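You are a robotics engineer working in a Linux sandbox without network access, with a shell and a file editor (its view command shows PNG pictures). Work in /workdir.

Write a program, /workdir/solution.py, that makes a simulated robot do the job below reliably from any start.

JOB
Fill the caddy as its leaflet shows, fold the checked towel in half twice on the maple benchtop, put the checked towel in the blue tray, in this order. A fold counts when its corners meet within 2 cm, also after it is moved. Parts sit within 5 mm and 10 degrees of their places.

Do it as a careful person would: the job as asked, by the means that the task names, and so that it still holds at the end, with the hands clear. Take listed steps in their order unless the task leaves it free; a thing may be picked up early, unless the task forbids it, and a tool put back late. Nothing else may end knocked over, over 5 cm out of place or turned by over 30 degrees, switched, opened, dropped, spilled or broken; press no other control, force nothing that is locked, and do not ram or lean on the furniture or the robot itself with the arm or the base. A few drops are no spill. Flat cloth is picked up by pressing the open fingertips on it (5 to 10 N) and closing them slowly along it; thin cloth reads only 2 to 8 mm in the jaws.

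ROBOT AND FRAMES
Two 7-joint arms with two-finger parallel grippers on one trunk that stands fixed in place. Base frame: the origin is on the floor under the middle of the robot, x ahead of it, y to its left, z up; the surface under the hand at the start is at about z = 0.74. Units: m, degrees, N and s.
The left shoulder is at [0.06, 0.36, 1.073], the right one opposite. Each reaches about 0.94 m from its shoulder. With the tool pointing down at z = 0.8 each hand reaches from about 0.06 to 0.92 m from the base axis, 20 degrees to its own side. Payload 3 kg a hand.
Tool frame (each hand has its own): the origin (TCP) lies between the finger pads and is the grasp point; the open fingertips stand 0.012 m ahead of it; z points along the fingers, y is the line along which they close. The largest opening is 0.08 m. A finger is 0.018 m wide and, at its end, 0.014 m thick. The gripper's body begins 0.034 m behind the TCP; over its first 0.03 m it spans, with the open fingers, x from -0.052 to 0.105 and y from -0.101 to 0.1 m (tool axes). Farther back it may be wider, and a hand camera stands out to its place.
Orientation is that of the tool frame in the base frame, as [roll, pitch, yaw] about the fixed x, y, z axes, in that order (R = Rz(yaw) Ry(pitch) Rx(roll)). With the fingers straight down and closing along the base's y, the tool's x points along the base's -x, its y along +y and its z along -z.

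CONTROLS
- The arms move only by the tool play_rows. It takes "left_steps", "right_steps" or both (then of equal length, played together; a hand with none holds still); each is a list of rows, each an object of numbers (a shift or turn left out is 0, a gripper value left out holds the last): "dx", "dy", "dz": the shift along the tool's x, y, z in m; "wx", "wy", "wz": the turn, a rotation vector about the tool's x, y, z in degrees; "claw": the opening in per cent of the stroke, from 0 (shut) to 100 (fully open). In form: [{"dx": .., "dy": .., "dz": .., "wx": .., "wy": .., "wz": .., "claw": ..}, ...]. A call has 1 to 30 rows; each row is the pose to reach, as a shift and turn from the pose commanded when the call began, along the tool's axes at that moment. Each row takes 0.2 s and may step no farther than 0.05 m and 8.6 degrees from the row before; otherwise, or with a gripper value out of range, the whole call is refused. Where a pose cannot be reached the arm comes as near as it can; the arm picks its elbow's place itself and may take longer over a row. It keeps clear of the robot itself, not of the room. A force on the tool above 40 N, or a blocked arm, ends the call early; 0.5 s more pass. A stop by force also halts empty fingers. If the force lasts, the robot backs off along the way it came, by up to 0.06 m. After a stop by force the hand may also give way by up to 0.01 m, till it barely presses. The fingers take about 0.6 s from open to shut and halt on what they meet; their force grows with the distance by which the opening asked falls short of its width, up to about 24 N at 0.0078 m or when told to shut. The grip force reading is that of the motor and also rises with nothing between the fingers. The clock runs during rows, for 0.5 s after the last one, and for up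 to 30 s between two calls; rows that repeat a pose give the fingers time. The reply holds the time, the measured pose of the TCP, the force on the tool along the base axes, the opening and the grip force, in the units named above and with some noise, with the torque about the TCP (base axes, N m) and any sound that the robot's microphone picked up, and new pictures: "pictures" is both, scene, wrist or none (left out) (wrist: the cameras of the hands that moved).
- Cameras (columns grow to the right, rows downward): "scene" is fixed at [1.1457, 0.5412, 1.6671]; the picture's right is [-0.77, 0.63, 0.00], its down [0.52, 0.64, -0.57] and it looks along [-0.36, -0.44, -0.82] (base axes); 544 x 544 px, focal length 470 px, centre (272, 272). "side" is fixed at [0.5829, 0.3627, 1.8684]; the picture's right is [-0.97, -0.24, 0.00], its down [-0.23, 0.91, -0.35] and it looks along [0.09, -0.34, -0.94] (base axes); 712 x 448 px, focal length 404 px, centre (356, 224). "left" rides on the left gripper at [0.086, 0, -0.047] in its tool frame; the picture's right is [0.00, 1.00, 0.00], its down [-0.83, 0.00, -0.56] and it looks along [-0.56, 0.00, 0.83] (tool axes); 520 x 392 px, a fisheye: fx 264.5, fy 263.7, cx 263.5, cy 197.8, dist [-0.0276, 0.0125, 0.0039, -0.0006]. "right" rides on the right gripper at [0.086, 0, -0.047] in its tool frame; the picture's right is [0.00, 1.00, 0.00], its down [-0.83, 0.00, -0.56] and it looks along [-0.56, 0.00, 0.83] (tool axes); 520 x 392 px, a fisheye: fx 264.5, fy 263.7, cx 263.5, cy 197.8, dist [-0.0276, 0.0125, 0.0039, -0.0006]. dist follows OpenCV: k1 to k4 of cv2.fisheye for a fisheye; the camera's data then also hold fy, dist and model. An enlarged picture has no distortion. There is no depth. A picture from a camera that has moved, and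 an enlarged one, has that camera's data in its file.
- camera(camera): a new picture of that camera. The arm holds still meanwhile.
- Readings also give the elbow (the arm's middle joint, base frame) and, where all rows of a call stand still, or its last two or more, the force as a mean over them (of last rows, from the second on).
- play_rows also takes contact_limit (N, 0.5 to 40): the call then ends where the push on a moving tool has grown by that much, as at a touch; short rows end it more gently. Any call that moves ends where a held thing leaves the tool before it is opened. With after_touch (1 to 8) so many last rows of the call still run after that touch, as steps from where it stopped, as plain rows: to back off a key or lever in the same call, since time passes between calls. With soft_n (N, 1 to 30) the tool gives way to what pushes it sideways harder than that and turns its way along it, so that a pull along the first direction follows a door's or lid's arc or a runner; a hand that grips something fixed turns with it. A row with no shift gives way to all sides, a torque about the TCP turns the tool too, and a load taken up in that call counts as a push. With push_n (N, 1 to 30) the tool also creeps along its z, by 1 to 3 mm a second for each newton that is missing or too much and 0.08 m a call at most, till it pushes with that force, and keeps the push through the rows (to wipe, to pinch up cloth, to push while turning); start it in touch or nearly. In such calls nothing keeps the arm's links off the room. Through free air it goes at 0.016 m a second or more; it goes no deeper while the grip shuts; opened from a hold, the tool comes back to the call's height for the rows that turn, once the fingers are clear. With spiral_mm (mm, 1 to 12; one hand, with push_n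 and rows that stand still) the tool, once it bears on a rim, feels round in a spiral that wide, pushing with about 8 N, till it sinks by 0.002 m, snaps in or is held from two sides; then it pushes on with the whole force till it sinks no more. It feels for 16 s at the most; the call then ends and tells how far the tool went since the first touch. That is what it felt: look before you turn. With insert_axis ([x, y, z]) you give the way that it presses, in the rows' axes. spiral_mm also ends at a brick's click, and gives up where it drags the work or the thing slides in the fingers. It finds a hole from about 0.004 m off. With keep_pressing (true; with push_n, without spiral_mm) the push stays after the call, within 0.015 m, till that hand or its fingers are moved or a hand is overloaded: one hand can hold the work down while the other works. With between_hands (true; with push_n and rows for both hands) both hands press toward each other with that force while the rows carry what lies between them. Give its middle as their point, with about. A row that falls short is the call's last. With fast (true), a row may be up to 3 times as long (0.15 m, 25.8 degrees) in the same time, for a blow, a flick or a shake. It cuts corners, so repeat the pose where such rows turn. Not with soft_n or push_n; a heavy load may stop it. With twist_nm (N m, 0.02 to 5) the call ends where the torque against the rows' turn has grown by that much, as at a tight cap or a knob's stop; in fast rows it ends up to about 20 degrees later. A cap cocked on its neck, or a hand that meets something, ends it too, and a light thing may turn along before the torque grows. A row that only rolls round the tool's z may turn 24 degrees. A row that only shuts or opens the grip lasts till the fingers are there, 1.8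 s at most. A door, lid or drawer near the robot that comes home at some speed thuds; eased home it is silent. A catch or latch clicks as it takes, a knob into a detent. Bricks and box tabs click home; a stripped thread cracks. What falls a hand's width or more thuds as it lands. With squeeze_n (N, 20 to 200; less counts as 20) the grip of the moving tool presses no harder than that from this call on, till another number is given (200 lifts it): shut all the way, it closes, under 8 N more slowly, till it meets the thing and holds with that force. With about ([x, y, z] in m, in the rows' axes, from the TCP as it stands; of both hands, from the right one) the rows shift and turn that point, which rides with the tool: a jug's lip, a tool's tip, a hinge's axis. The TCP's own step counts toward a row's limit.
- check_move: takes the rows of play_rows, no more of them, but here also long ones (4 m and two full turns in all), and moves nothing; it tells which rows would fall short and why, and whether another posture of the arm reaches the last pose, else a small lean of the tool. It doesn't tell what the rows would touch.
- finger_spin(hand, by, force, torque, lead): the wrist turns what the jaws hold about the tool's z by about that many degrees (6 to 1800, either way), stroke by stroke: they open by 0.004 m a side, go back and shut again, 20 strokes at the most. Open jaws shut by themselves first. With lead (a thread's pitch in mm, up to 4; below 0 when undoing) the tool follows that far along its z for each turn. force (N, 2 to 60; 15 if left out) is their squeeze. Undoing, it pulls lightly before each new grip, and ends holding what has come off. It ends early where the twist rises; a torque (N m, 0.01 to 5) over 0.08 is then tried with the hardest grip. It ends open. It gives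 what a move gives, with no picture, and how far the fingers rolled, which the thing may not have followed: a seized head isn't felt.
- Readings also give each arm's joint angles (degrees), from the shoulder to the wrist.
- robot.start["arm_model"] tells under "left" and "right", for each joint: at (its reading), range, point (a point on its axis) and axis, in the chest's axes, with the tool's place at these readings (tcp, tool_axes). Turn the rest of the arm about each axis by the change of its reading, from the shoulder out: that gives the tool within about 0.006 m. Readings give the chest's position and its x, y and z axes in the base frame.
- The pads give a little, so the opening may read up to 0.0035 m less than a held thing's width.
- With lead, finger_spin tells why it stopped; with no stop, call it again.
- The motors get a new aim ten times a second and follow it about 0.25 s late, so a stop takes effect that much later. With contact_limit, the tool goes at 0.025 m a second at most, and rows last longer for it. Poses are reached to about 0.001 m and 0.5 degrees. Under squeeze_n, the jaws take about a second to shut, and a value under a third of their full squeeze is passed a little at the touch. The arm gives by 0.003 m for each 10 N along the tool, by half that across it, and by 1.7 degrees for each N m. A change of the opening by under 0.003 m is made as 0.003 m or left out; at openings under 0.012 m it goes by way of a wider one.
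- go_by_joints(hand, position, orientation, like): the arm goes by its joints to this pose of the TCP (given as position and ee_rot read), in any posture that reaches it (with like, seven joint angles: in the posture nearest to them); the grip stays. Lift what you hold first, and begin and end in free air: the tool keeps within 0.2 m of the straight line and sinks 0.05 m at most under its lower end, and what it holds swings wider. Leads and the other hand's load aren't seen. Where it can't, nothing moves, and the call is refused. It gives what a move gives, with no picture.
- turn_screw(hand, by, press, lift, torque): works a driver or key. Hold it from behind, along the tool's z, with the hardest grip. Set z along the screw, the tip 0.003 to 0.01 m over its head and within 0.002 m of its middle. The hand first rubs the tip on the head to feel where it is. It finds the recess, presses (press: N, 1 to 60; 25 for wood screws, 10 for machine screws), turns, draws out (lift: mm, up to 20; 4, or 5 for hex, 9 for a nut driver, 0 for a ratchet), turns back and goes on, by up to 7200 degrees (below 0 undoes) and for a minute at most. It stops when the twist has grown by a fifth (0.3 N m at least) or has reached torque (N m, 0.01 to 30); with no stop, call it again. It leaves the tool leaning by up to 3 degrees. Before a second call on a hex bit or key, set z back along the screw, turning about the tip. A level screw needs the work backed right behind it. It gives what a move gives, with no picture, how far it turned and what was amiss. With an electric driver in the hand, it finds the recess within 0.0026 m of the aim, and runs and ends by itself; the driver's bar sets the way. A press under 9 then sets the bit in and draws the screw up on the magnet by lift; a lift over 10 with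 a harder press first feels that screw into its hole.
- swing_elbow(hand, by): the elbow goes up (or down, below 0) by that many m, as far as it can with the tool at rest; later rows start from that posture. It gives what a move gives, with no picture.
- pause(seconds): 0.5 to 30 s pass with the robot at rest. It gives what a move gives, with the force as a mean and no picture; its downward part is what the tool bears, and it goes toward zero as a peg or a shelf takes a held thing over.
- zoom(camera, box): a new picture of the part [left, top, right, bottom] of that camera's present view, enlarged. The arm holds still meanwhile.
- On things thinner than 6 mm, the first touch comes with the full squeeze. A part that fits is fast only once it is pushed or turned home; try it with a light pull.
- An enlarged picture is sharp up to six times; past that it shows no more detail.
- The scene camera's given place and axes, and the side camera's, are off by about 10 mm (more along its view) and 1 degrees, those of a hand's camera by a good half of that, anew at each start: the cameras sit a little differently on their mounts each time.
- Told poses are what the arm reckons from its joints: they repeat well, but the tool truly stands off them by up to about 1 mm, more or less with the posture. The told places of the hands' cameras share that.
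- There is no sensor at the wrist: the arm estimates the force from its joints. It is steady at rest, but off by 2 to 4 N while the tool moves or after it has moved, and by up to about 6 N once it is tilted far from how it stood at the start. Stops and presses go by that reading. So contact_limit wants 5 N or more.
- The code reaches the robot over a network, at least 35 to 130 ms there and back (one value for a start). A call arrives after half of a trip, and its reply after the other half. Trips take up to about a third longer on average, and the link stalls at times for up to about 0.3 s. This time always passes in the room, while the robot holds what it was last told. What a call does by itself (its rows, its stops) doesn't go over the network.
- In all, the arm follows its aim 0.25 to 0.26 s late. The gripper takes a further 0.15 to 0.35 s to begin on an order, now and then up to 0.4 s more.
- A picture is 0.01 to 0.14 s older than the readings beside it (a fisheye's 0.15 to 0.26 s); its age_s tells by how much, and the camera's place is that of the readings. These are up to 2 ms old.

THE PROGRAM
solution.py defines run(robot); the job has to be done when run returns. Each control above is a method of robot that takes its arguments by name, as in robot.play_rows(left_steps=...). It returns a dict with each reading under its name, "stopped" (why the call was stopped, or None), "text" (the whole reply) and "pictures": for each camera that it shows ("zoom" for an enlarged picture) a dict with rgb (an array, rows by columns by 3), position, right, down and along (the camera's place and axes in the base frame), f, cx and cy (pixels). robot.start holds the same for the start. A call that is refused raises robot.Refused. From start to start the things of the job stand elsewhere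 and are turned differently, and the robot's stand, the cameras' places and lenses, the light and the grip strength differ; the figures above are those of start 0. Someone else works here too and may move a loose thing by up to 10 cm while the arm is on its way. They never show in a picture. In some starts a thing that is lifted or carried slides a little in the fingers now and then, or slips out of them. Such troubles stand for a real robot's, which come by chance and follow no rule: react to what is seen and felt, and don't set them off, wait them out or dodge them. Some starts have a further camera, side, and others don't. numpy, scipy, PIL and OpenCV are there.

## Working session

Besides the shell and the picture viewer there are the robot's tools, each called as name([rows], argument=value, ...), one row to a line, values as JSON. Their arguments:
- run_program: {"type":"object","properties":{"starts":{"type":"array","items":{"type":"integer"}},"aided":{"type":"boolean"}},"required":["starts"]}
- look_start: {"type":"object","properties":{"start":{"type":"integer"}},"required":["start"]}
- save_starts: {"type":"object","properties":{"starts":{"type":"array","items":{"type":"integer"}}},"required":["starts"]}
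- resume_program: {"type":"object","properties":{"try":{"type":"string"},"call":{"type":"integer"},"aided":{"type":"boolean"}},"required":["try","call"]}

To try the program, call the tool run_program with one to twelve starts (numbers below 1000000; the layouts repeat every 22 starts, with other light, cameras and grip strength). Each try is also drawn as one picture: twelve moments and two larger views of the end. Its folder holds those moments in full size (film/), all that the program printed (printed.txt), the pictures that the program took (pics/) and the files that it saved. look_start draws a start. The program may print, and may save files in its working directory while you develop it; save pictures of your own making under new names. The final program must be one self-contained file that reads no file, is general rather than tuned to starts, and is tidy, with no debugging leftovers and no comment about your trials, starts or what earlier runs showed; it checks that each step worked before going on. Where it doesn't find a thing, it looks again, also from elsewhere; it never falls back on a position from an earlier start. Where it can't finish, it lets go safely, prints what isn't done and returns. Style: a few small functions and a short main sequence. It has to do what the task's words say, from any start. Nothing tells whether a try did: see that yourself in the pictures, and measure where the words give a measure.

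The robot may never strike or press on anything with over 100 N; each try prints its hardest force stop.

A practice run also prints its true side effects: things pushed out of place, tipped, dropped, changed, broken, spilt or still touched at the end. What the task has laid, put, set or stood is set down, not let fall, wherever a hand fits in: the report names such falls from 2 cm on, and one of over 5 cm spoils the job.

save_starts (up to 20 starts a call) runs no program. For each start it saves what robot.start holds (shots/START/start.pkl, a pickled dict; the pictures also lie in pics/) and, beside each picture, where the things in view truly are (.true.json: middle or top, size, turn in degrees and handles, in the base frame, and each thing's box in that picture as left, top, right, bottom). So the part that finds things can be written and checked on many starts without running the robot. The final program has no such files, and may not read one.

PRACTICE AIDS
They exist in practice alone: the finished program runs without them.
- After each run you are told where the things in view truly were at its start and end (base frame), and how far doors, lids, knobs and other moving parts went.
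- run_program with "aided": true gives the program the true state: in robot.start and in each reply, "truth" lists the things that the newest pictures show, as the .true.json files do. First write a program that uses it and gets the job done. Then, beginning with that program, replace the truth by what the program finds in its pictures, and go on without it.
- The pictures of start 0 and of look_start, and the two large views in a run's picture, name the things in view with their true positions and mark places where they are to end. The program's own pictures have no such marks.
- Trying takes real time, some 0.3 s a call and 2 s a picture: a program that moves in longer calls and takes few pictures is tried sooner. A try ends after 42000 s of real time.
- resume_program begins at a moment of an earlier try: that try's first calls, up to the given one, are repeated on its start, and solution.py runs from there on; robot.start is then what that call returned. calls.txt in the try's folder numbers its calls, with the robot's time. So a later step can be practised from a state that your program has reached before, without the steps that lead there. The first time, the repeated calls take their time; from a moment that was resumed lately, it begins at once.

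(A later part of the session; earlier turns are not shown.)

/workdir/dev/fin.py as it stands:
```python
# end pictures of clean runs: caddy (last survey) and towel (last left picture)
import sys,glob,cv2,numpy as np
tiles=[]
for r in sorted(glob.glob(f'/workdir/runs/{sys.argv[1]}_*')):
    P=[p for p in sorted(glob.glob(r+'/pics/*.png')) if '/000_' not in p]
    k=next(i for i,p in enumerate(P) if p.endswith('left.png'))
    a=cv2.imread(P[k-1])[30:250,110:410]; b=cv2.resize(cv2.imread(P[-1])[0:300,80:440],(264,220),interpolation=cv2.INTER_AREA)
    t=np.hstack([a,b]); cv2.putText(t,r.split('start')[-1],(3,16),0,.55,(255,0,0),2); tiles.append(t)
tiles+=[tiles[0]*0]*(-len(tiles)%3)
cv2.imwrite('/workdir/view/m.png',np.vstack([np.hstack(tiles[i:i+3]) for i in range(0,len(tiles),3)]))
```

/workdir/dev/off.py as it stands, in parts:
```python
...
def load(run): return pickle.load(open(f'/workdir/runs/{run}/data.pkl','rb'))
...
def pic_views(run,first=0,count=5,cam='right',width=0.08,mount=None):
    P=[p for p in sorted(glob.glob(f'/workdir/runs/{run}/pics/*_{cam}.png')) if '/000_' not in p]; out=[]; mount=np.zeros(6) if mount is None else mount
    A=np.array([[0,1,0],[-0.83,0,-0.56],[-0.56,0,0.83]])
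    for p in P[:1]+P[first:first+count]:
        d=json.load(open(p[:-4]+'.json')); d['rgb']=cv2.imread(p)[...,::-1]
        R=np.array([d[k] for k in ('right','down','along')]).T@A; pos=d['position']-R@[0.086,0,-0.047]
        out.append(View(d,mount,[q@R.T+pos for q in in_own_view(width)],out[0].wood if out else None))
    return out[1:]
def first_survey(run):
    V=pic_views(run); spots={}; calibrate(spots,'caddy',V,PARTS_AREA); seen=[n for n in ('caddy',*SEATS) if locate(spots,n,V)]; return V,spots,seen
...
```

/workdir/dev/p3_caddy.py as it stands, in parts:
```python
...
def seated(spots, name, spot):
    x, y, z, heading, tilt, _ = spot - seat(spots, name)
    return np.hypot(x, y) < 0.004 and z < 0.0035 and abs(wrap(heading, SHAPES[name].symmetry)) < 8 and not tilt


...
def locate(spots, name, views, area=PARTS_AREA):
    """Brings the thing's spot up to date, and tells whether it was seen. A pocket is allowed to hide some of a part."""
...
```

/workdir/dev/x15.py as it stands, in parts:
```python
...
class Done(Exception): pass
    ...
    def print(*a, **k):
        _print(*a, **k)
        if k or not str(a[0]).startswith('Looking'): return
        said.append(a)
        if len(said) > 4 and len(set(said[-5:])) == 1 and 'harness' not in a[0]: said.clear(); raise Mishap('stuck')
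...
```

run_program(starts=[4400,4401,4402,4403,4404,4405,4406,4407,4408,4409,4410])

```text
start 4400: the program ran to its end; ended at 476 s after 224 calls; force stops 0; side effects: none; picture: runs/106_start4400/film.png
truly, at the start (base frame, m): seasoning caddy middle [0.854, -0.351, 0.753], turned -96.0 degrees; wholegrain mustard pot middle [0.711, -0.283, 0.778], turned -96.0 degrees; cayenne tin middle [0.702, -0.11, 0.779], turned -48.0 degrees; cornstarch shaker middle [0.715, -0.362, 0.783], turned -67.0 degrees; small salt shaker middle [0.79, -0.112, 0.774], turned -52.0 degrees; tablespoon scoop middle [0.592, -0.322, 0.75], turned -74.0 degrees; teaspoon scoop middle [0.577, -0.167, 0.748], turned -74.0 degrees; checked towel middle [0.767, 0.067, 0.745], its own corners [[0.588, 0.21, 0.744], [0.809, 0.107, 0.763], [0.916, -0.11, 0.741], [0.9, 0.208, 0.741]], 65% lying open; maple benchtop top [0.93, 0.0, 0.74], turned -90.0 degrees; linen tray top [0.786, 0.397, 0.744], turned -85.0 degrees; blue tray middle [0.786, 0.397, 0.75], turned -85.0 degrees
truly, at the end (base frame, m): seasoning caddy middle [0.855, -0.351, 0.753], turned -96.0 degrees; wholegrain mustard pot middle [0.894, -0.265, 0.784], turned -81.0 degrees; cayenne tin middle [0.887, -0.329, 0.785], turned -95.0 degrees; cornstarch shaker middle [0.881, -0.389, 0.789], turned -62.0 degrees; small salt shaker middle [0.875, -0.453, 0.78], turned -48.0 degrees; tablespoon scoop middle [0.822, -0.283, 0.756], turned -96.0 degrees; teaspoon scoop middle [0.81, -0.409, 0.754], turned -96.0 degrees; checked towel middle [0.771, 0.404, 0.748], its own corners [[0.671, 0.471, 0.752], [0.676, 0.467, 0.75], [0.677, 0.471, 0.746], [0.678, 0.464, 0.745]], 26% lying open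; maple benchtop top [0.93, 0.0, 0.74], turned -90.0 degrees; linen tray top [0.785, 0.397, 0.744], turned -85.0 degrees; blue tray middle [0.785, 0.397, 0.75], turned -85.0 degrees

start 4401: the program ran to its end; ended at 491 s after 226 calls; force stops 0; side effects: none; picture: runs/106_start4401/film.png
truly, at the start (base frame, m): seasoning caddy middle [0.838, -0.261, 0.753], turned -85.0 degrees; wholegrain mustard pot middle [0.705, -0.28, 0.778], turned -72.0 degrees; cayenne tin middle [0.695, -0.071, 0.779], turned -66.0 degrees; cornstarch shaker middle [0.713, -0.38, 0.783], turned -80.0 degrees; small salt shaker middle [0.694, -0.204, 0.774], turned -77.0 degrees; tablespoon scoop middle [0.626, -0.34, 0.75], turned -76.0 degrees; teaspoon scoop middle [0.616, -0.163, 0.748], turned -85.0 degrees; checked towel middle [0.767, 0.066, 0.745], its own corners [[0.588, 0.21, 0.744], [0.809, 0.107, 0.763], [0.916, -0.11, 0.741], [0.9, 0.207, 0.741]], 65% lying open; maple benchtop top [0.93, 0.0, 0.74], turned -90.0 degrees; linen tray top [0.862, 0.413, 0.744], turned -119.0 degrees
truly, at the end (base frame, m): seasoning caddy middle [0.839, -0.26, 0.753], turned -85.0 degrees; wholegrain mustard pot middle [0.862, -0.168, 0.784], turned -68.0 degrees; cayenne tin middle [0.868, -0.232, 0.785], turned -85.0 degrees; cornstarch shaker middle [0.872, -0.295, 0.789], turned -85.0 degrees; small salt shaker middle [0.877, -0.359, 0.78], turned -73.0 degrees; tablespoon scoop middle [0.795, -0.199, 0.756], turned -86.0 degrees; teaspoon scoop middle [0.806, -0.325, 0.754], turned -85.0 degrees; checked towel middle [0.861, 0.421, 0.748], its own corners [[0.808, 0.532, 0.749], [0.813, 0.525, 0.748], [0.815, 0.527, 0.746], [0.81, 0.52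, 0.745]], 27% lying open; maple benchtop top [0.93, 0.0, 0.74], turned -90.0 degrees; linen tray top [0.862, 0.413, 0.744], turned -119.0 degrees

start 4402: the program ran to its end; ended at 568 s after 247 calls; force stops 0; side effects: none; picture: runs/106_start4402/film.png
truly, at the start (base frame, m): seasoning caddy middle [0.846, -0.319, 0.753], turned -87.0 degrees; wholegrain mustard pot middle [0.698, -0.28, 0.778], turned -85.0 degrees; cayenne tin middle [0.778, -0.135, 0.779], turned -55.0 degrees; cornstarch shaker middle [0.716, -0.409, 0.783], turned -77.0 degrees; small salt shaker middle [0.7, -0.209, 0.774], turned -97.0 degrees; tablespoon scoop middle [0.637, -0.378, 0.75], turned -100.0 degrees; teaspoon scoop middle [0.608, -0.05, 0.748], turned -96.0 degrees; checked towel middle [0.767, 0.066, 0.745], its own corners [[0.588, 0.21, 0.744], [0.809, 0.107, 0.763], [0.916, -0.11, 0.741], [0.9, 0.207, 0.741]], 65% lying open; maple benchtop top [0.93, 0.0, 0.74], turned -90.0 degrees; linen tray top [0.789, 0.417, 0.744], turned -80.0 degrees; blue tray middle [0.789, 0.417, 0.75], turned -80.0 degrees
truly, at the end (base frame, m): seasoning caddy middle [0.846, -0.319, 0.753], turned -87.0 degrees; wholegrain mustard pot middle [0.873, -0.228, 0.784], turned -90.0 degrees; cayenne tin middle [0.875, -0.293, 0.785], turned -87.0 degrees; cornstarch shaker middle [0.879, -0.354, 0.789], turned -74.0 degrees; small salt shaker middle [0.881, -0.418, 0.78], turned -95.0 degrees; tablespoon scoop middle [0.804, -0.257, 0.756], turned -88.0 degrees; teaspoon scoop middle [0.811, -0.383, 0.754], turned -87.0 degrees; checked towel middle [0.774, 0.423, 0.749], its own corners [[0.669, 0.476, 0.751], [0.672, 0.471, 0.749], [0.671,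 0.48, 0.746], [0.673, 0.475, 0.745]], 27% lying open; maple benchtop top [0.93, 0.0, 0.74], turned -90.0 degrees; linen tray top [0.787, 0.417, 0.744], turned -80.0 degrees; blue tray middle [0.787, 0.417, 0.75], turned -80.0 degrees
Looking again: the mustard pot is not where it should be.

start 4403: the program ran to its end; ended at 585 s after 250 calls; force stops 0; side effects: none; picture: runs/106_start4403/film.png
truly, at the start (base frame, m): seasoning caddy middle [0.837, -0.319, 0.753], turned -80.0 degrees; wholegrain mustard pot middle [0.697, -0.28, 0.778], turned -114.0 degrees; cayenne tin middle [0.709, -0.11, 0.779], turned -46.0 degrees; cornstarch shaker middle [0.671, -0.402, 0.783], turned -80.0 degrees; small salt shaker middle [0.681, -0.201, 0.774], turned -84.0 degrees; tablespoon scoop middle [0.606, -0.319, 0.75], turned -92.0 degrees; teaspoon scoop middle [0.603, -0.184, 0.748], turned -118.0 degrees; checked towel middle [0.767, 0.066, 0.745], its own corners [[0.588, 0.21, 0.744], [0.809, 0.107, 0.763], [0.916, -0.11, 0.741], [0.9, 0.207, 0.741]], 65% lying open; maple benchtop top [0.93, 0.0, 0.74], turned -90.0 degrees; linen tray top [0.817, 0.377, 0.744], turned -87.0 degrees; blue tray middle [0.817, 0.377, 0.75], turned -87.0 degrees
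truly, at the end (base frame, m): seasoning caddy middle [0.838, -0.32, 0.753], turned -80.0 degrees; wholegrain mustard pot middle [0.853, -0.226, 0.784], turned -124.0 degrees; cayenne tin middle [0.863, -0.29, 0.785], turned -80.0 degrees; cornstarch shaker middle [0.873, -0.351, 0.789], turned -79.0 degrees; small salt shaker middle [0.886, -0.411, 0.78], turned -84.0 degrees; tablespoon scoop middle [0.789, -0.263, 0.756], turned -80.0 degrees; teaspoon scoop middle [0.809, -0.387, 0.754], turned -79.0 degrees; checked towel middle [0.806, 0.384, 0.748], its own corners [[0.706, 0.451, 0.751], [0.71, 0.446, 0.749], [0.712, 0.453, 0.746], [0.712, 0.445, 0.745]], 27% lying open; maple benchtop top [0.93, 0.0, 0.74], turned -90.0 degrees; linen tray top [0.816, 0.377, 0.744], turned -87.0 degrees; blue tray middle [0.816, 0.377, 0.75], turned -87.0 degrees
Looking again: the cornstarch shaker is not where it should be.

start 4404: the program ran to its end; ended at 522 s after 245 calls; force stops 0; side effects: none; picture: runs/106_start4404/film.png
truly, at the start (base frame, m): seasoning caddy middle [0.836, -0.271, 0.753], turned -96.0 degrees; wholegrain mustard pot middle [0.702, -0.275, 0.778], turned -77.0 degrees; cayenne tin middle [0.716, -0.082, 0.779], turned -62.0 degrees; cornstarch shaker middle [0.694, -0.387, 0.783], turned -89.0 degrees; small salt shaker middle [0.63, -0.093, 0.774], turned -111.0 degrees; tablespoon scoop middle [0.604, -0.325, 0.75], turned -93.0 degrees; teaspoon scoop middle [0.629, -0.172, 0.748], turned -95.0 degrees; checked towel middle [0.767, 0.066, 0.745], its own corners [[0.588, 0.21, 0.744], [0.809, 0.107, 0.763], [0.916, -0.11, 0.741], [0.9, 0.207, 0.741]], 65% lying open; maple benchtop top [0.93, 0.0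, 0.74], turned -90.0 degrees; linen tray top [0.745, 0.35, 0.744], turned -94.0 degrees; blue tray middle [0.745, 0.35, 0.75], turned -94.0 degrees
truly, at the end (base frame, m): seasoning caddy middle [0.836, -0.271, 0.753], turned -96.0 degrees; wholegrain mustard pot middle [0.876, -0.184, 0.784], turned -76.0 degrees; cayenne tin middle [0.87, -0.25, 0.785], turned -96.0 degrees; cornstarch shaker middle [0.863, -0.311, 0.789], turned -85.0 degrees; small salt shaker middle [0.855, -0.373, 0.78], turned -108.0 degrees; tablespoon scoop middle [0.805, -0.203, 0.756], turned -96.0 degrees; teaspoon scoop middle [0.79, -0.329, 0.754], turned -96.0 degrees; checked towel middle [0.733, 0.36, 0.748], its own corners [[0.64, 0.438, 0.749], [0.647, 0.434, 0.748], [0.649, 0.438, 0.746], [0.648, 0.433, 0.745]], 26% lying open; maple benchtop top [0.93, 0.0, 0.74], turned -90.0 degrees; linen tray top [0.745, 0.35, 0.744], turned -94.0 degrees; blue tray middle [0.745, 0.35, 0.75], turned -94.0 degrees
Looking again: the mustard pot is not where it should be.

start 4405: the program ran to its end; ended at 492 s after 238 calls; force stops 0; side effects: none; picture: runs/106_start4405/film.png
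truly, at the start (base frame, m): seasoning caddy middle [0.848, -0.282, 0.753], turned -81.0 degrees; wholegrain mustard pot middle [0.704, -0.285, 0.778], turned -104.0 degrees; cayenne tin middle [0.664, -0.042, 0.779], turned -100.0 degrees; cornstarch shaker middle [0.664, -0.399, 0.783], turned -84.0 degrees; small salt shaker middle [0.723, -0.211, 0.774], turned -81.0 degrees; tablespoon scoop middle [0.582, -0.285, 0.75], turned -104.0 degrees; teaspoon scoop middle [0.651, -0.176, 0.748], turned -73.0 degrees; checked towel middle [0.767, 0.067, 0.745], its own corners [[0.588, 0.21, 0.744], [0.809, 0.107, 0.763], [0.916, -0.11, 0.741], [0.9, 0.208, 0.741]], 65% lying open; maple benchtop top [0.93, 0.0, 0.74], turned -90.0 degrees; linen tray top [0.749, 0.403, 0.744], turned -82.0 degrees
truly, at the end (base frame, m): seasoning caddy middle [0.849, -0.281, 0.753], turned -81.0 degrees; wholegrain mustard pot middle [0.864, -0.187, 0.784], turned -105.0 degrees; cayenne tin middle [0.874, -0.252, 0.785], turned -80.0 degrees; cornstarch shaker middle [0.885, -0.313, 0.789], turned -84.0 degrees; small salt shaker middle [0.895, -0.374, 0.78], turned -82.0 degrees; tablespoon scoop middle [0.8, -0.224, 0.756], turned -81.0 degrees; teaspoon scoop middle [0.819, -0.349, 0.754], turned -80.0 degrees; checked towel middle [0.742, 0.404, 0.749], its own corners [[0.639, 0.467, 0.75], [0.644, 0.461, 0.748], [0.644, 0.47, 0.746], [0.644, 0.461, 0.745]], 26% lying open; maple benchtop top [0.93, 0.0, 0.74], turned -90.0 degrees; linen tray top [0.748, 0.403, 0.744], turned -82.0 degrees; blue tray middle [0.748, 0.403, 0.75], turned -82.0 degrees
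Looking again: something has slipped out of the jaws.

start 4406: the program ran to its end; ended at 495 s after 227 calls; force stops 0; side effects: none; picture: runs/106_start4406/film.png
truly, at the start (base frame, m): seasoning caddy middle [0.842, -0.296, 0.753], turned -103.0 degrees; wholegrain mustard pot middle [0.694, -0.274, 0.778], turned -75.0 degrees; cayenne tin middle [0.703, -0.063, 0.779], turned -89.0 degrees; cornstarch shaker middle [0.691, -0.364, 0.783], turned -98.0 degrees; small salt shaker middle [0.703, -0.202, 0.774], turned -89.0 degrees; tablespoon scoop middle [0.573, -0.29, 0.75], turned -96.0 degrees; teaspoon scoop middle [0.576, -0.104, 0.748], turned -90.0 degrees; checked towel middle [0.767, 0.066, 0.745], its own corners [[0.588, 0.21, 0.744], [0.809, 0.107, 0.763], [0.916, -0.11, 0.741], [0.9, 0.207, 0.741]], 65% lying open; maple benchtop top [0.93, 0.0, 0.74], turned -90.0 degrees; linen tray top [0.865, 0.4, 0.744], turned -75.0 degrees
truly, at the end (base frame, m): seasoning caddy middle [0.842, -0.296, 0.753], turned -103.0 degrees; wholegrain mustard pot middle [0.892, -0.215, 0.784], turned -98.0 degrees; cayenne tin middle [0.879, -0.276, 0.785], turned -103.0 degrees; cornstarch shaker middle [0.864, -0.339, 0.789], turned -101.0 degrees; small salt shaker middle [0.849, -0.4, 0.78], turned -91.0 degrees; tablespoon scoop middle [0.818, -0.224, 0.756], turned -105.0 degrees; teaspoon scoop middle [0.791, -0.347, 0.754], turned -102.0 degrees; checked towel middle [0.855, 0.396, 0.748], its own corners [[0.746, 0.447, 0.748], [0.75, 0.444, 0.747], [0.755, 0.449, 0.746], [0.754, 0.442, 0.745]], 27% lying open; maple benchtop top [0.93, 0.0, 0.74], turned -90.0 degrees; linen tray top [0.865, 0.4, 0.744],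 turned -75.0 degrees

start 4407: the program ran to its end; ended at 582 s after 250 calls; force stops 0; side effects: none; picture: runs/106_start4407/film.png
truly, at the start (base frame, m): seasoning caddy middle [0.837, -0.329, 0.753], turned -87.0 degrees; wholegrain mustard pot middle [0.716, -0.293, 0.778], turned -95.0 degrees; cayenne tin middle [0.696, -0.191, 0.779], turned -79.0 degrees; cornstarch shaker middle [0.683, -0.403, 0.783], turned -62.0 degrees; small salt shaker middle [0.812, -0.12, 0.774], turned -103.0 degrees; tablespoon scoop middle [0.609, -0.322, 0.75], turned -99.0 degrees; teaspoon scoop middle [0.662, -0.043, 0.748], turned -107.0 degrees; checked towel middle [0.767, 0.066, 0.745], its own corners [[0.588, 0.21, 0.744], [0.809, 0.107, 0.763], [0.916, -0.11, 0.741], [0.9, 0.207, 0.741]], 65% lying open; maple benchtop top [0.93, 0.0, 0.74], turned -90.0 degrees; linen tray top [0.757, 0.422, 0.744], turned -62.0 degrees; blue tray middle [0.757, 0.422, 0.75], turned -62.0 degrees
truly, at the end (base frame, m): seasoning caddy middle [0.836, -0.329, 0.753], turned -87.0 degrees; wholegrain mustard pot middle [0.863, -0.237, 0.784], turned -92.0 degrees; cayenne tin middle [0.865, -0.302, 0.785], turned -87.0 degrees; cornstarch shaker middle [0.869, -0.365, 0.789], turned -66.0 degrees; small salt shaker middle [0.871, -0.427, 0.78], turned -110.0 degrees; tablespoon scoop middle [0.794, -0.267, 0.756], turned -87.0 degrees; teaspoon scoop middle [0.801, -0.394, 0.754], turned -86.0 degrees; checked towel middle [0.743, 0.42, 0.748], its own corners [[0.623, 0.443, 0.751], [0.631, 0.441, 0.75], [0.631, 0.446, 0.746], [0.635, 0.441, 0.745]], 27% lying open; maple benchtop top [0.93, 0.0, 0.74], turned -90.0 degrees; linen tray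 top [0.755, 0.421, 0.744], turned -62.0 degrees; blue tray middle [0.755, 0.421, 0.75], turned -62.0 degrees
Looking again: the cornstarch shaker is not where it should be.

start 4408: the program ran to its end; ended at 543 s after 248 calls; force stops 0; side effects: none; picture: runs/106_start4408/film.png
truly, at the start (base frame, m): seasoning caddy middle [0.836, -0.345, 0.753], turned -82.0 degrees; wholegrain mustard pot middle [0.785, -0.16, 0.778], turned -90.0 degrees; cayenne tin middle [0.701, -0.166, 0.779], turned -105.0 degrees; cornstarch shaker middle [0.674, -0.402, 0.783], turned -63.0 degrees; small salt shaker middle [0.698, -0.263, 0.774], turned -95.0 degrees; tablespoon scoop middle [0.581, -0.304, 0.75], turned -91.0 degrees; teaspoon scoop middle [0.572, -0.102, 0.748], turned -85.0 degrees; checked towel middle [0.767, 0.066, 0.745], its own corners [[0.588, 0.21, 0.744], [0.809, 0.107, 0.763], [0.916, -0.11, 0.741], [0.9, 0.207, 0.741]], 65% lying open; maple benchtop top [0.93, 0.0, 0.74], turned -90.0 degrees; linen tray top [0.836, 0.436, 0.744], turned -103.0 degrees
truly, at the end (base frame, m): seasoning caddy middle [0.837, -0.344, 0.753], turned -82.0 degrees; wholegrain mustard pot middle [0.854, -0.252, 0.784], turned -99.0 degrees; cayenne tin middle [0.862, -0.314, 0.785], turned -82.0 degrees; cornstarch shaker middle [0.872, -0.376, 0.789], turned -65.0 degrees; small salt shaker middle [0.88, -0.44, 0.78], turned -96.0 degrees; tablespoon scoop middle [0.789, -0.286, 0.756], turned -83.0 degrees; teaspoon scoop middle [0.807, -0.411, 0.754], turned -82.0 degrees; checked towel middle [0.828, 0.444, 0.748], its own corners [[0.747, 0.538, 0.749], [0.753, 0.532, 0.748], [0.758, 0.533, 0.746], [0.756, 0.528, 0.745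]], 27% lying open; maple benchtop top [0.93, 0.0, 0.74], turned -90.0 degrees; linen tray top [0.835, 0.437, 0.744], turned -103.0 degrees; blue tray middle [0.835, 0.437, 0.75], turned -103.0 degrees
Looking again: the tablespoon is not where it should be.

start 4409: the program ran to its end; ended at 547 s after 247 calls; force stops 0; side effects: none; picture: runs/106_start4409/film.png
truly, at the start (base frame, m): seasoning caddy middle [0.839, -0.311, 0.753], turned -91.0 degrees; wholegrain mustard pot middle [0.703, -0.288, 0.778], turned -107.0 degrees; cayenne tin middle [0.693, -0.064, 0.779], turned -76.0 degrees; cornstarch shaker middle [0.709, -0.421, 0.783], turned -102.0 degrees; small salt shaker middle [0.765, -0.127, 0.774], turned -98.0 degrees; tablespoon scoop middle [0.631, -0.287, 0.75], turned -84.0 degrees; teaspoon scoop middle [0.583, -0.082, 0.748], turned -78.0 degrees; checked towel middle [0.767, 0.066, 0.745], its own corners [[0.588, 0.21, 0.744], [0.809, 0.107, 0.763], [0.916, -0.11, 0.741], [0.9, 0.207, 0.741]], 65% lying open; maple benchtop top [0.93, 0.0, 0.74], turned -90.0 degrees; linen tray top [0.739, 0.385, 0.744], turned -112.0 degrees; blue tray middle [0.739, 0.385, 0.75], turned -112.0 degrees
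truly, at the end (base frame, m): seasoning caddy middle [0.84, -0.311, 0.753], turned -91.0 degrees; wholegrain mustard pot middle [0.872, -0.222, 0.784], turned -113.0 degrees; cayenne tin middle [0.87, -0.286, 0.785], turned -91.0 degrees; cornstarch shaker middle [0.87, -0.347, 0.789], turned -104.0 degrees; small salt shaker middle [0.867, -0.41, 0.78], turned -100.0 degrees; tablespoon scoop middle [0.803, -0.246, 0.756], turned -92.0 degrees; teaspoon scoop middle [0.799, -0.371, 0.754], turned -91.0 degrees; checked towel middle [0.729, 0.395, 0.749], its own corners [[0.667, 0.5, 0.751], [0.671, 0.493, 0.749], [0.675, 0.498, 0.746], [0.674, 0.493, 0.745]], 27% lying open; maple benchtop top [0.93, 0.0, 0.74], turned -90.0 degrees; linen tray top [0.739, 0.385, 0.744], turned -112.0 degrees; blue tray middle [0.739, 0.385, 0.75], turned -112.0 degrees
Looking again: the mustard pot is not where it should be.

start 4410: the program ran to its end; ended at 524 s after 240 calls; force stops 0; side effects: none; picture: runs/106_start4410/film.png
truly, at the start (base frame, m): seasoning caddy middle [0.854, -0.351, 0.753], turned -99.0 degrees; wholegrain mustard pot middle [0.698, -0.29, 0.778], turned -103.0 degrees; cayenne tin middle [0.721, -0.172, 0.779], turned -51.0 degrees; cornstarch shaker middle [0.712, -0.373, 0.783], turned -102.0 degrees; small salt shaker middle [0.793, -0.12, 0.774], turned -110.0 degrees; tablespoon scoop middle [0.61, -0.28, 0.75], turned -79.0 degrees; teaspoon scoop middle [0.629, -0.079, 0.748], turned -57.0 degrees; checked towel middle [0.767, 0.067, 0.745], its own corners [[0.588, 0.21, 0.744], [0.809, 0.107, 0.763], [0.916, -0.11, 0.741], [0.9, 0.208, 0.741]], 65% lying open; maple benchtop top [0.93, 0.0, 0.74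], turned -90.0 degrees; linen tray top [0.713, 0.406, 0.744], turned -87.0 degrees; blue tray middle [0.713, 0.406, 0.75], turned -87.0 degrees
truly, at the end (base frame, m): seasoning caddy middle [0.854, -0.35, 0.753], turned -99.0 degrees; wholegrain mustard pot middle [0.899, -0.266, 0.784], turned -81.0 degrees; cayenne tin middle [0.888, -0.329, 0.785], turned -98.0 degrees; cornstarch shaker middle [0.879, -0.391, 0.789], turned -102.0 degrees; small salt shaker middle [0.869, -0.454, 0.78], turned -109.0 degrees; tablespoon scoop middle [0.825, -0.281, 0.756], turned -99.0 degrees; teaspoon scoop middle [0.807, -0.406, 0.754], turned -98.0 degrees; checked towel middle [0.705, 0.41, 0.749], its own corners [[0.601, 0.476, 0.752], [0.607, 0.474, 0.75], [0.61, 0.473, 0.747], [0.613, 0.47, 0.745]], 27% lying open; maple benchtop top [0.93, 0.0, 0.74], turned -90.0 degrees; linen tray top [0.713, 0.406, 0.744], turned -87.0 degrees; blue tray middle [0.713, 0.406, 0.75], turned -87.0 degrees
```

```bash
cd /workdir && cmp solution.py dev/clean_106.txt && echo same; cat > dev/judge.py <<'EOF'
# rows: start, caddy x y yaw, 6 x (x y), yaws of tin tbsp tsp, 4 x corner xyz   (mm, from the run reports)
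import sys, numpy as np
SEATS=np.array([(-89.6,30),(-25.5,30),(36.6,30),(100.5,30),(-63.8,-40),(62.8,-40)])
for line in sys.stdin:
    v=np.array(line.split(),float); a=np.radians(v[3]); R=np.array([[np.cos(a),-np.sin(a)],[np.sin(a),np.cos(a)]])
    off=np.linalg.norm(v[4:16].reshape(6,2)-(SEATS@R.T+v[1:3]),axis=1); c=v[19:].reshape(4,3)
    print(int(v[0]),'parts mm',off.round(1),'deg',np.abs(v[16:19]-v[3]).max(),'corners mm',np.linalg.norm(c[:,None]-c,axis=-1).max().round(1))
EOF
python dev/judge.py <<'EOF'
4400 855 -351 -96 894 -265 887 -329 881 -389 875 -453 822 -283 810 -409 -95 -96 -96 671 471 752 676 467 750 677 471 746 678 464 745
4401 839 -260 -85 862 -168 868 -232 872 -295 877 -359 795 -199 806 -325 -85 -86 -85 808 532 749 813 525 748 815 527 746 810 520 745
4402 846 -319 -87 873 -228 875 -293 879 -354 881 -418 804 -257 811 -383 -87 -88 -87 669 476 751 672 471 749 671 480 746 673 475 745
4403 838 -320 -80 853 -226 863 -290 873 -351 886 -411 789 -263 809 -387 -80 -80 -79 706 451 751 710 446 749 712 453 746 712 445 745
4404 836 -271 -96 876 -184 870 -250 863 -311 855 -373 805 -203 790 -329 -96 -96 -96 640 438 749 647 434 748 649 438 746 648 433 745
4405 849 -281 -81 864 -187 874 -252 885 -313 895 -374 800 -224 819 -349 -80 -81 -80 639 467 750 644 461 748 644 470 746 644 461 745
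4406 842 -296 -103 892 -215 879 -276 864 -339 849 -400 818 -224 791 -347 -103 -105 -102 746 447 748 750 444 747 755 449 746 754 442 745
4407 836 -329 -87 863 -237 865 -302 869 -365 871 -427 794 -267 801 -394 -87 -87 -86 623 443 751 631 441 750 631 446 746 635 441 745
4408 837 -344 -82 854 -252 862 -314 872 -376 880 -440 789 -286 807 -411 -82 -83 -82 747 538 749 753 532 748 758 533 746 756 528 745
4409 840 -311 -91 872 -222 870 -286 870 -347 867 -410 803 -246 799 -371 -91 -92 -91 667 500 751 671 493 749 675 498 746 674 493 745
4410 854 -350 -99 899 -266 888 -329 879 -391 869 -454 825 -281 807 -406 -98 -99 -98 601 476 752 607 474 750 610 473 747 613 470 745
EOF
python dev/fin.py 106
```

```text
same
4400 parts mm [0.2 0.5 1.5 1.3 0.4 1.4] deg 1.0 corners mm 12.1
4401 parts mm [0.9 1.3 1.2 1.6 1.7 1.7] deg 1.0 corners mm 12.8
4402 parts mm [1.7 1.1 1.1 0.3 1.3 1.8] deg 1.0 corners mm 9.5
4403 parts mm [1.2 0.3 0.9 2.9 1.8 1.9] deg 1.0 corners mm 10.4
4404 parts mm [1.3 1.9 1.1 1.1 2.1 0.4] deg 0.0 corners mm 10.2
4405 parts mm [1.  1.1 0.8 1.7 0.5 0.4] deg 1.0 corners mm 9.3
4406 parts mm [0.8 2.8 1.2 0.8 1.  2.4] deg 2.0 corners mm 9.9
4407 parts mm [2.  0.4 1.5 0.8 1.3 1.7] deg 1.0 corners mm 13.6
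4408 parts mm [0.9 1.3 0.2 1.  0.6 1.2] deg 1.0 corners mm 14.0
4409 parts mm [0.4 0.4 1.3 2.4 1.9 2.1] deg 1.0 corners mm 11.6
4410 parts mm [1.4 0.6 1.1 1.1 0.6 2.3] deg 1.0 corners mm 15.1
```

View /workdir/view/m.png

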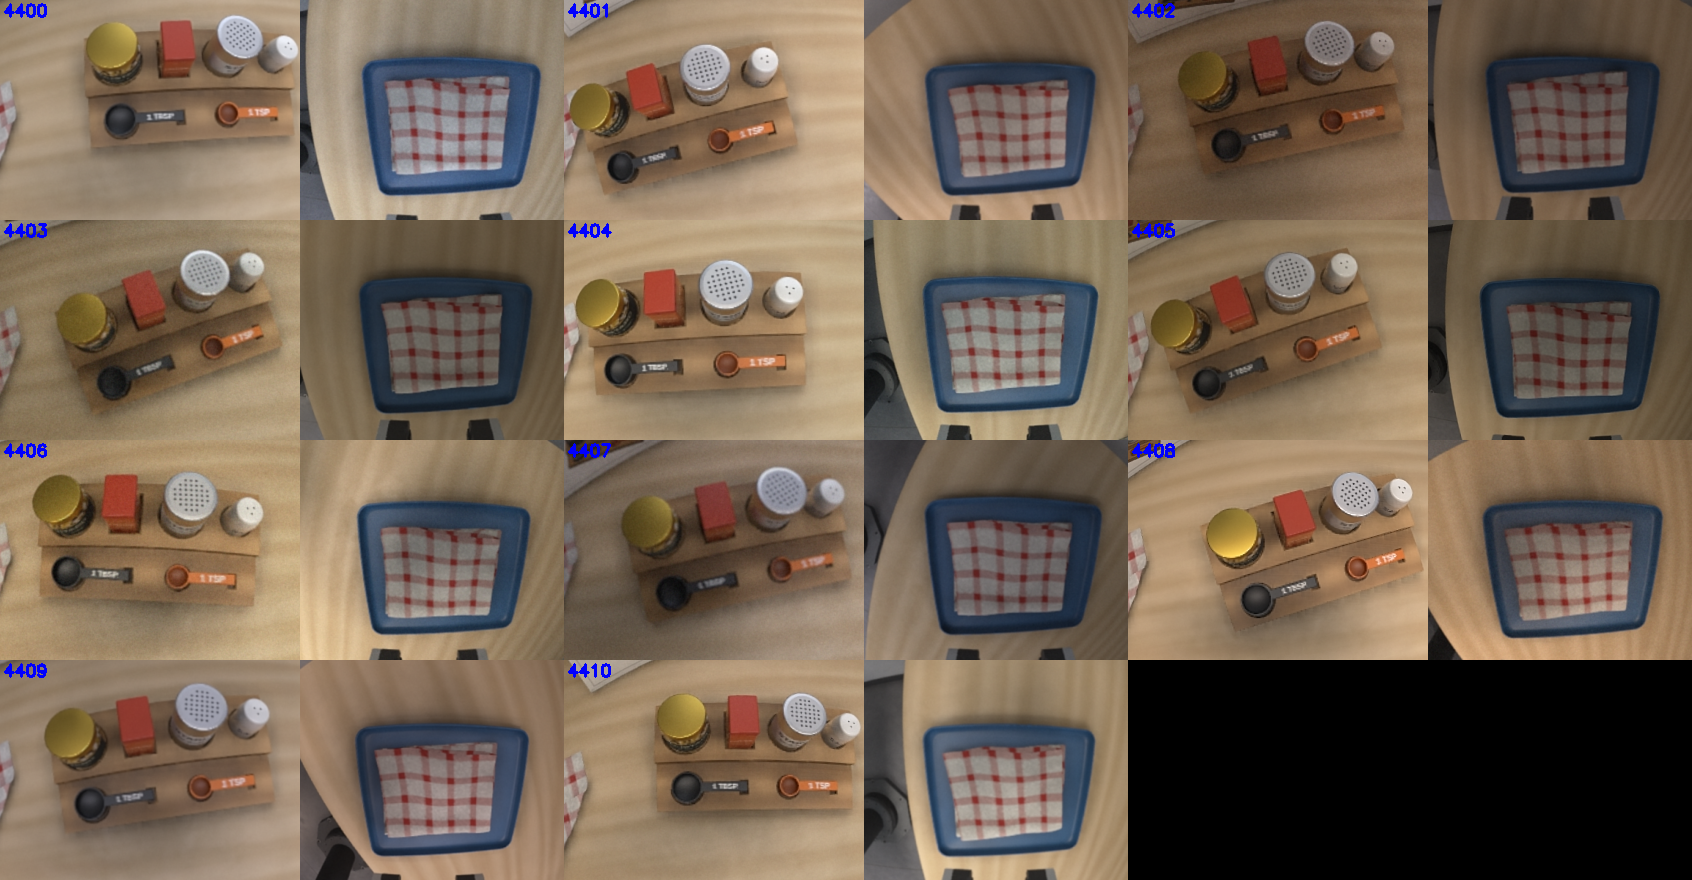

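```bash
cd /workdir; cat > dev/t58.py <<'EOF'
# what changed between the surveys of a clean run
exec(open('/workdir/dev/off.py').read())
def job(run):
    P=[p for p in sorted(glob.glob(f'/workdir/runs/{run}/pics/*_right.png')) if '/000_' not in p]
    J=[json.load(open(p[:-4]+'.json')) for p in P]
    firsts=[i for i,j in enumerate(J) if np.allclose(j['along'],J[0]['along'],atol=.02) and abs(j['position'][2]-J[0]['position'][2])<.005]
    V,spots,seen=first_survey(run); out=f'{run} surveys at {firsts}'
    for k in firsts[1:-1]:
        W=pic_views(run,k,mount=V[0].mount); before={n:s.copy() for n,s in spots.items()}
        for n in ('caddy',*SEATS):
            ok=locate(spots,n,W); d=np.hypot(*(spots[n]-before[n])[:2])*1000
            if not ok or (d>3 and not (n in SEATS and seated(spots,n,spots[n]))): out+=f'\n   @{k} {n} seen={ok} moved {d:.0f} mm tilt {spots[n][4]:.0f}'
    return out
if __name__=='__main__':
    runs=[os.path.basename(r) for r in sorted(glob.glob(f'/workdir/runs/{sys.argv[1]}_*')) if os.path.getsize(r+'/printed.txt')>3]
    for o in Pool(2).map(job,runs,1): print(o)
EOF
python dev/t58.py 106
```

```text
106_start4402 surveys at [0, 7, 36]
   @7 mustard pot seen=True moved 95 mm tilt 0
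106_start4403 surveys at [0, 15, 36]
   @15 cornstarch shaker seen=True moved 84 mm tilt 0
106_start4404 surveys at [0, 7, 36]
   @7 mustard pot seen=True moved 91 mm tilt 0
106_start4405 surveys at [0, 11, 36]
106_start4407 surveys at [0, 15, 36]
   @15 cornstarch shaker seen=True moved 55 mm tilt 0
106_start4408 surveys at [0, 23, 36]
   @23 tablespoon seen=True moved 72 mm tilt 0
106_start4409 surveys at [0, 7, 36]
   @7 mustard pot seen=True moved 96 mm tilt 0
```

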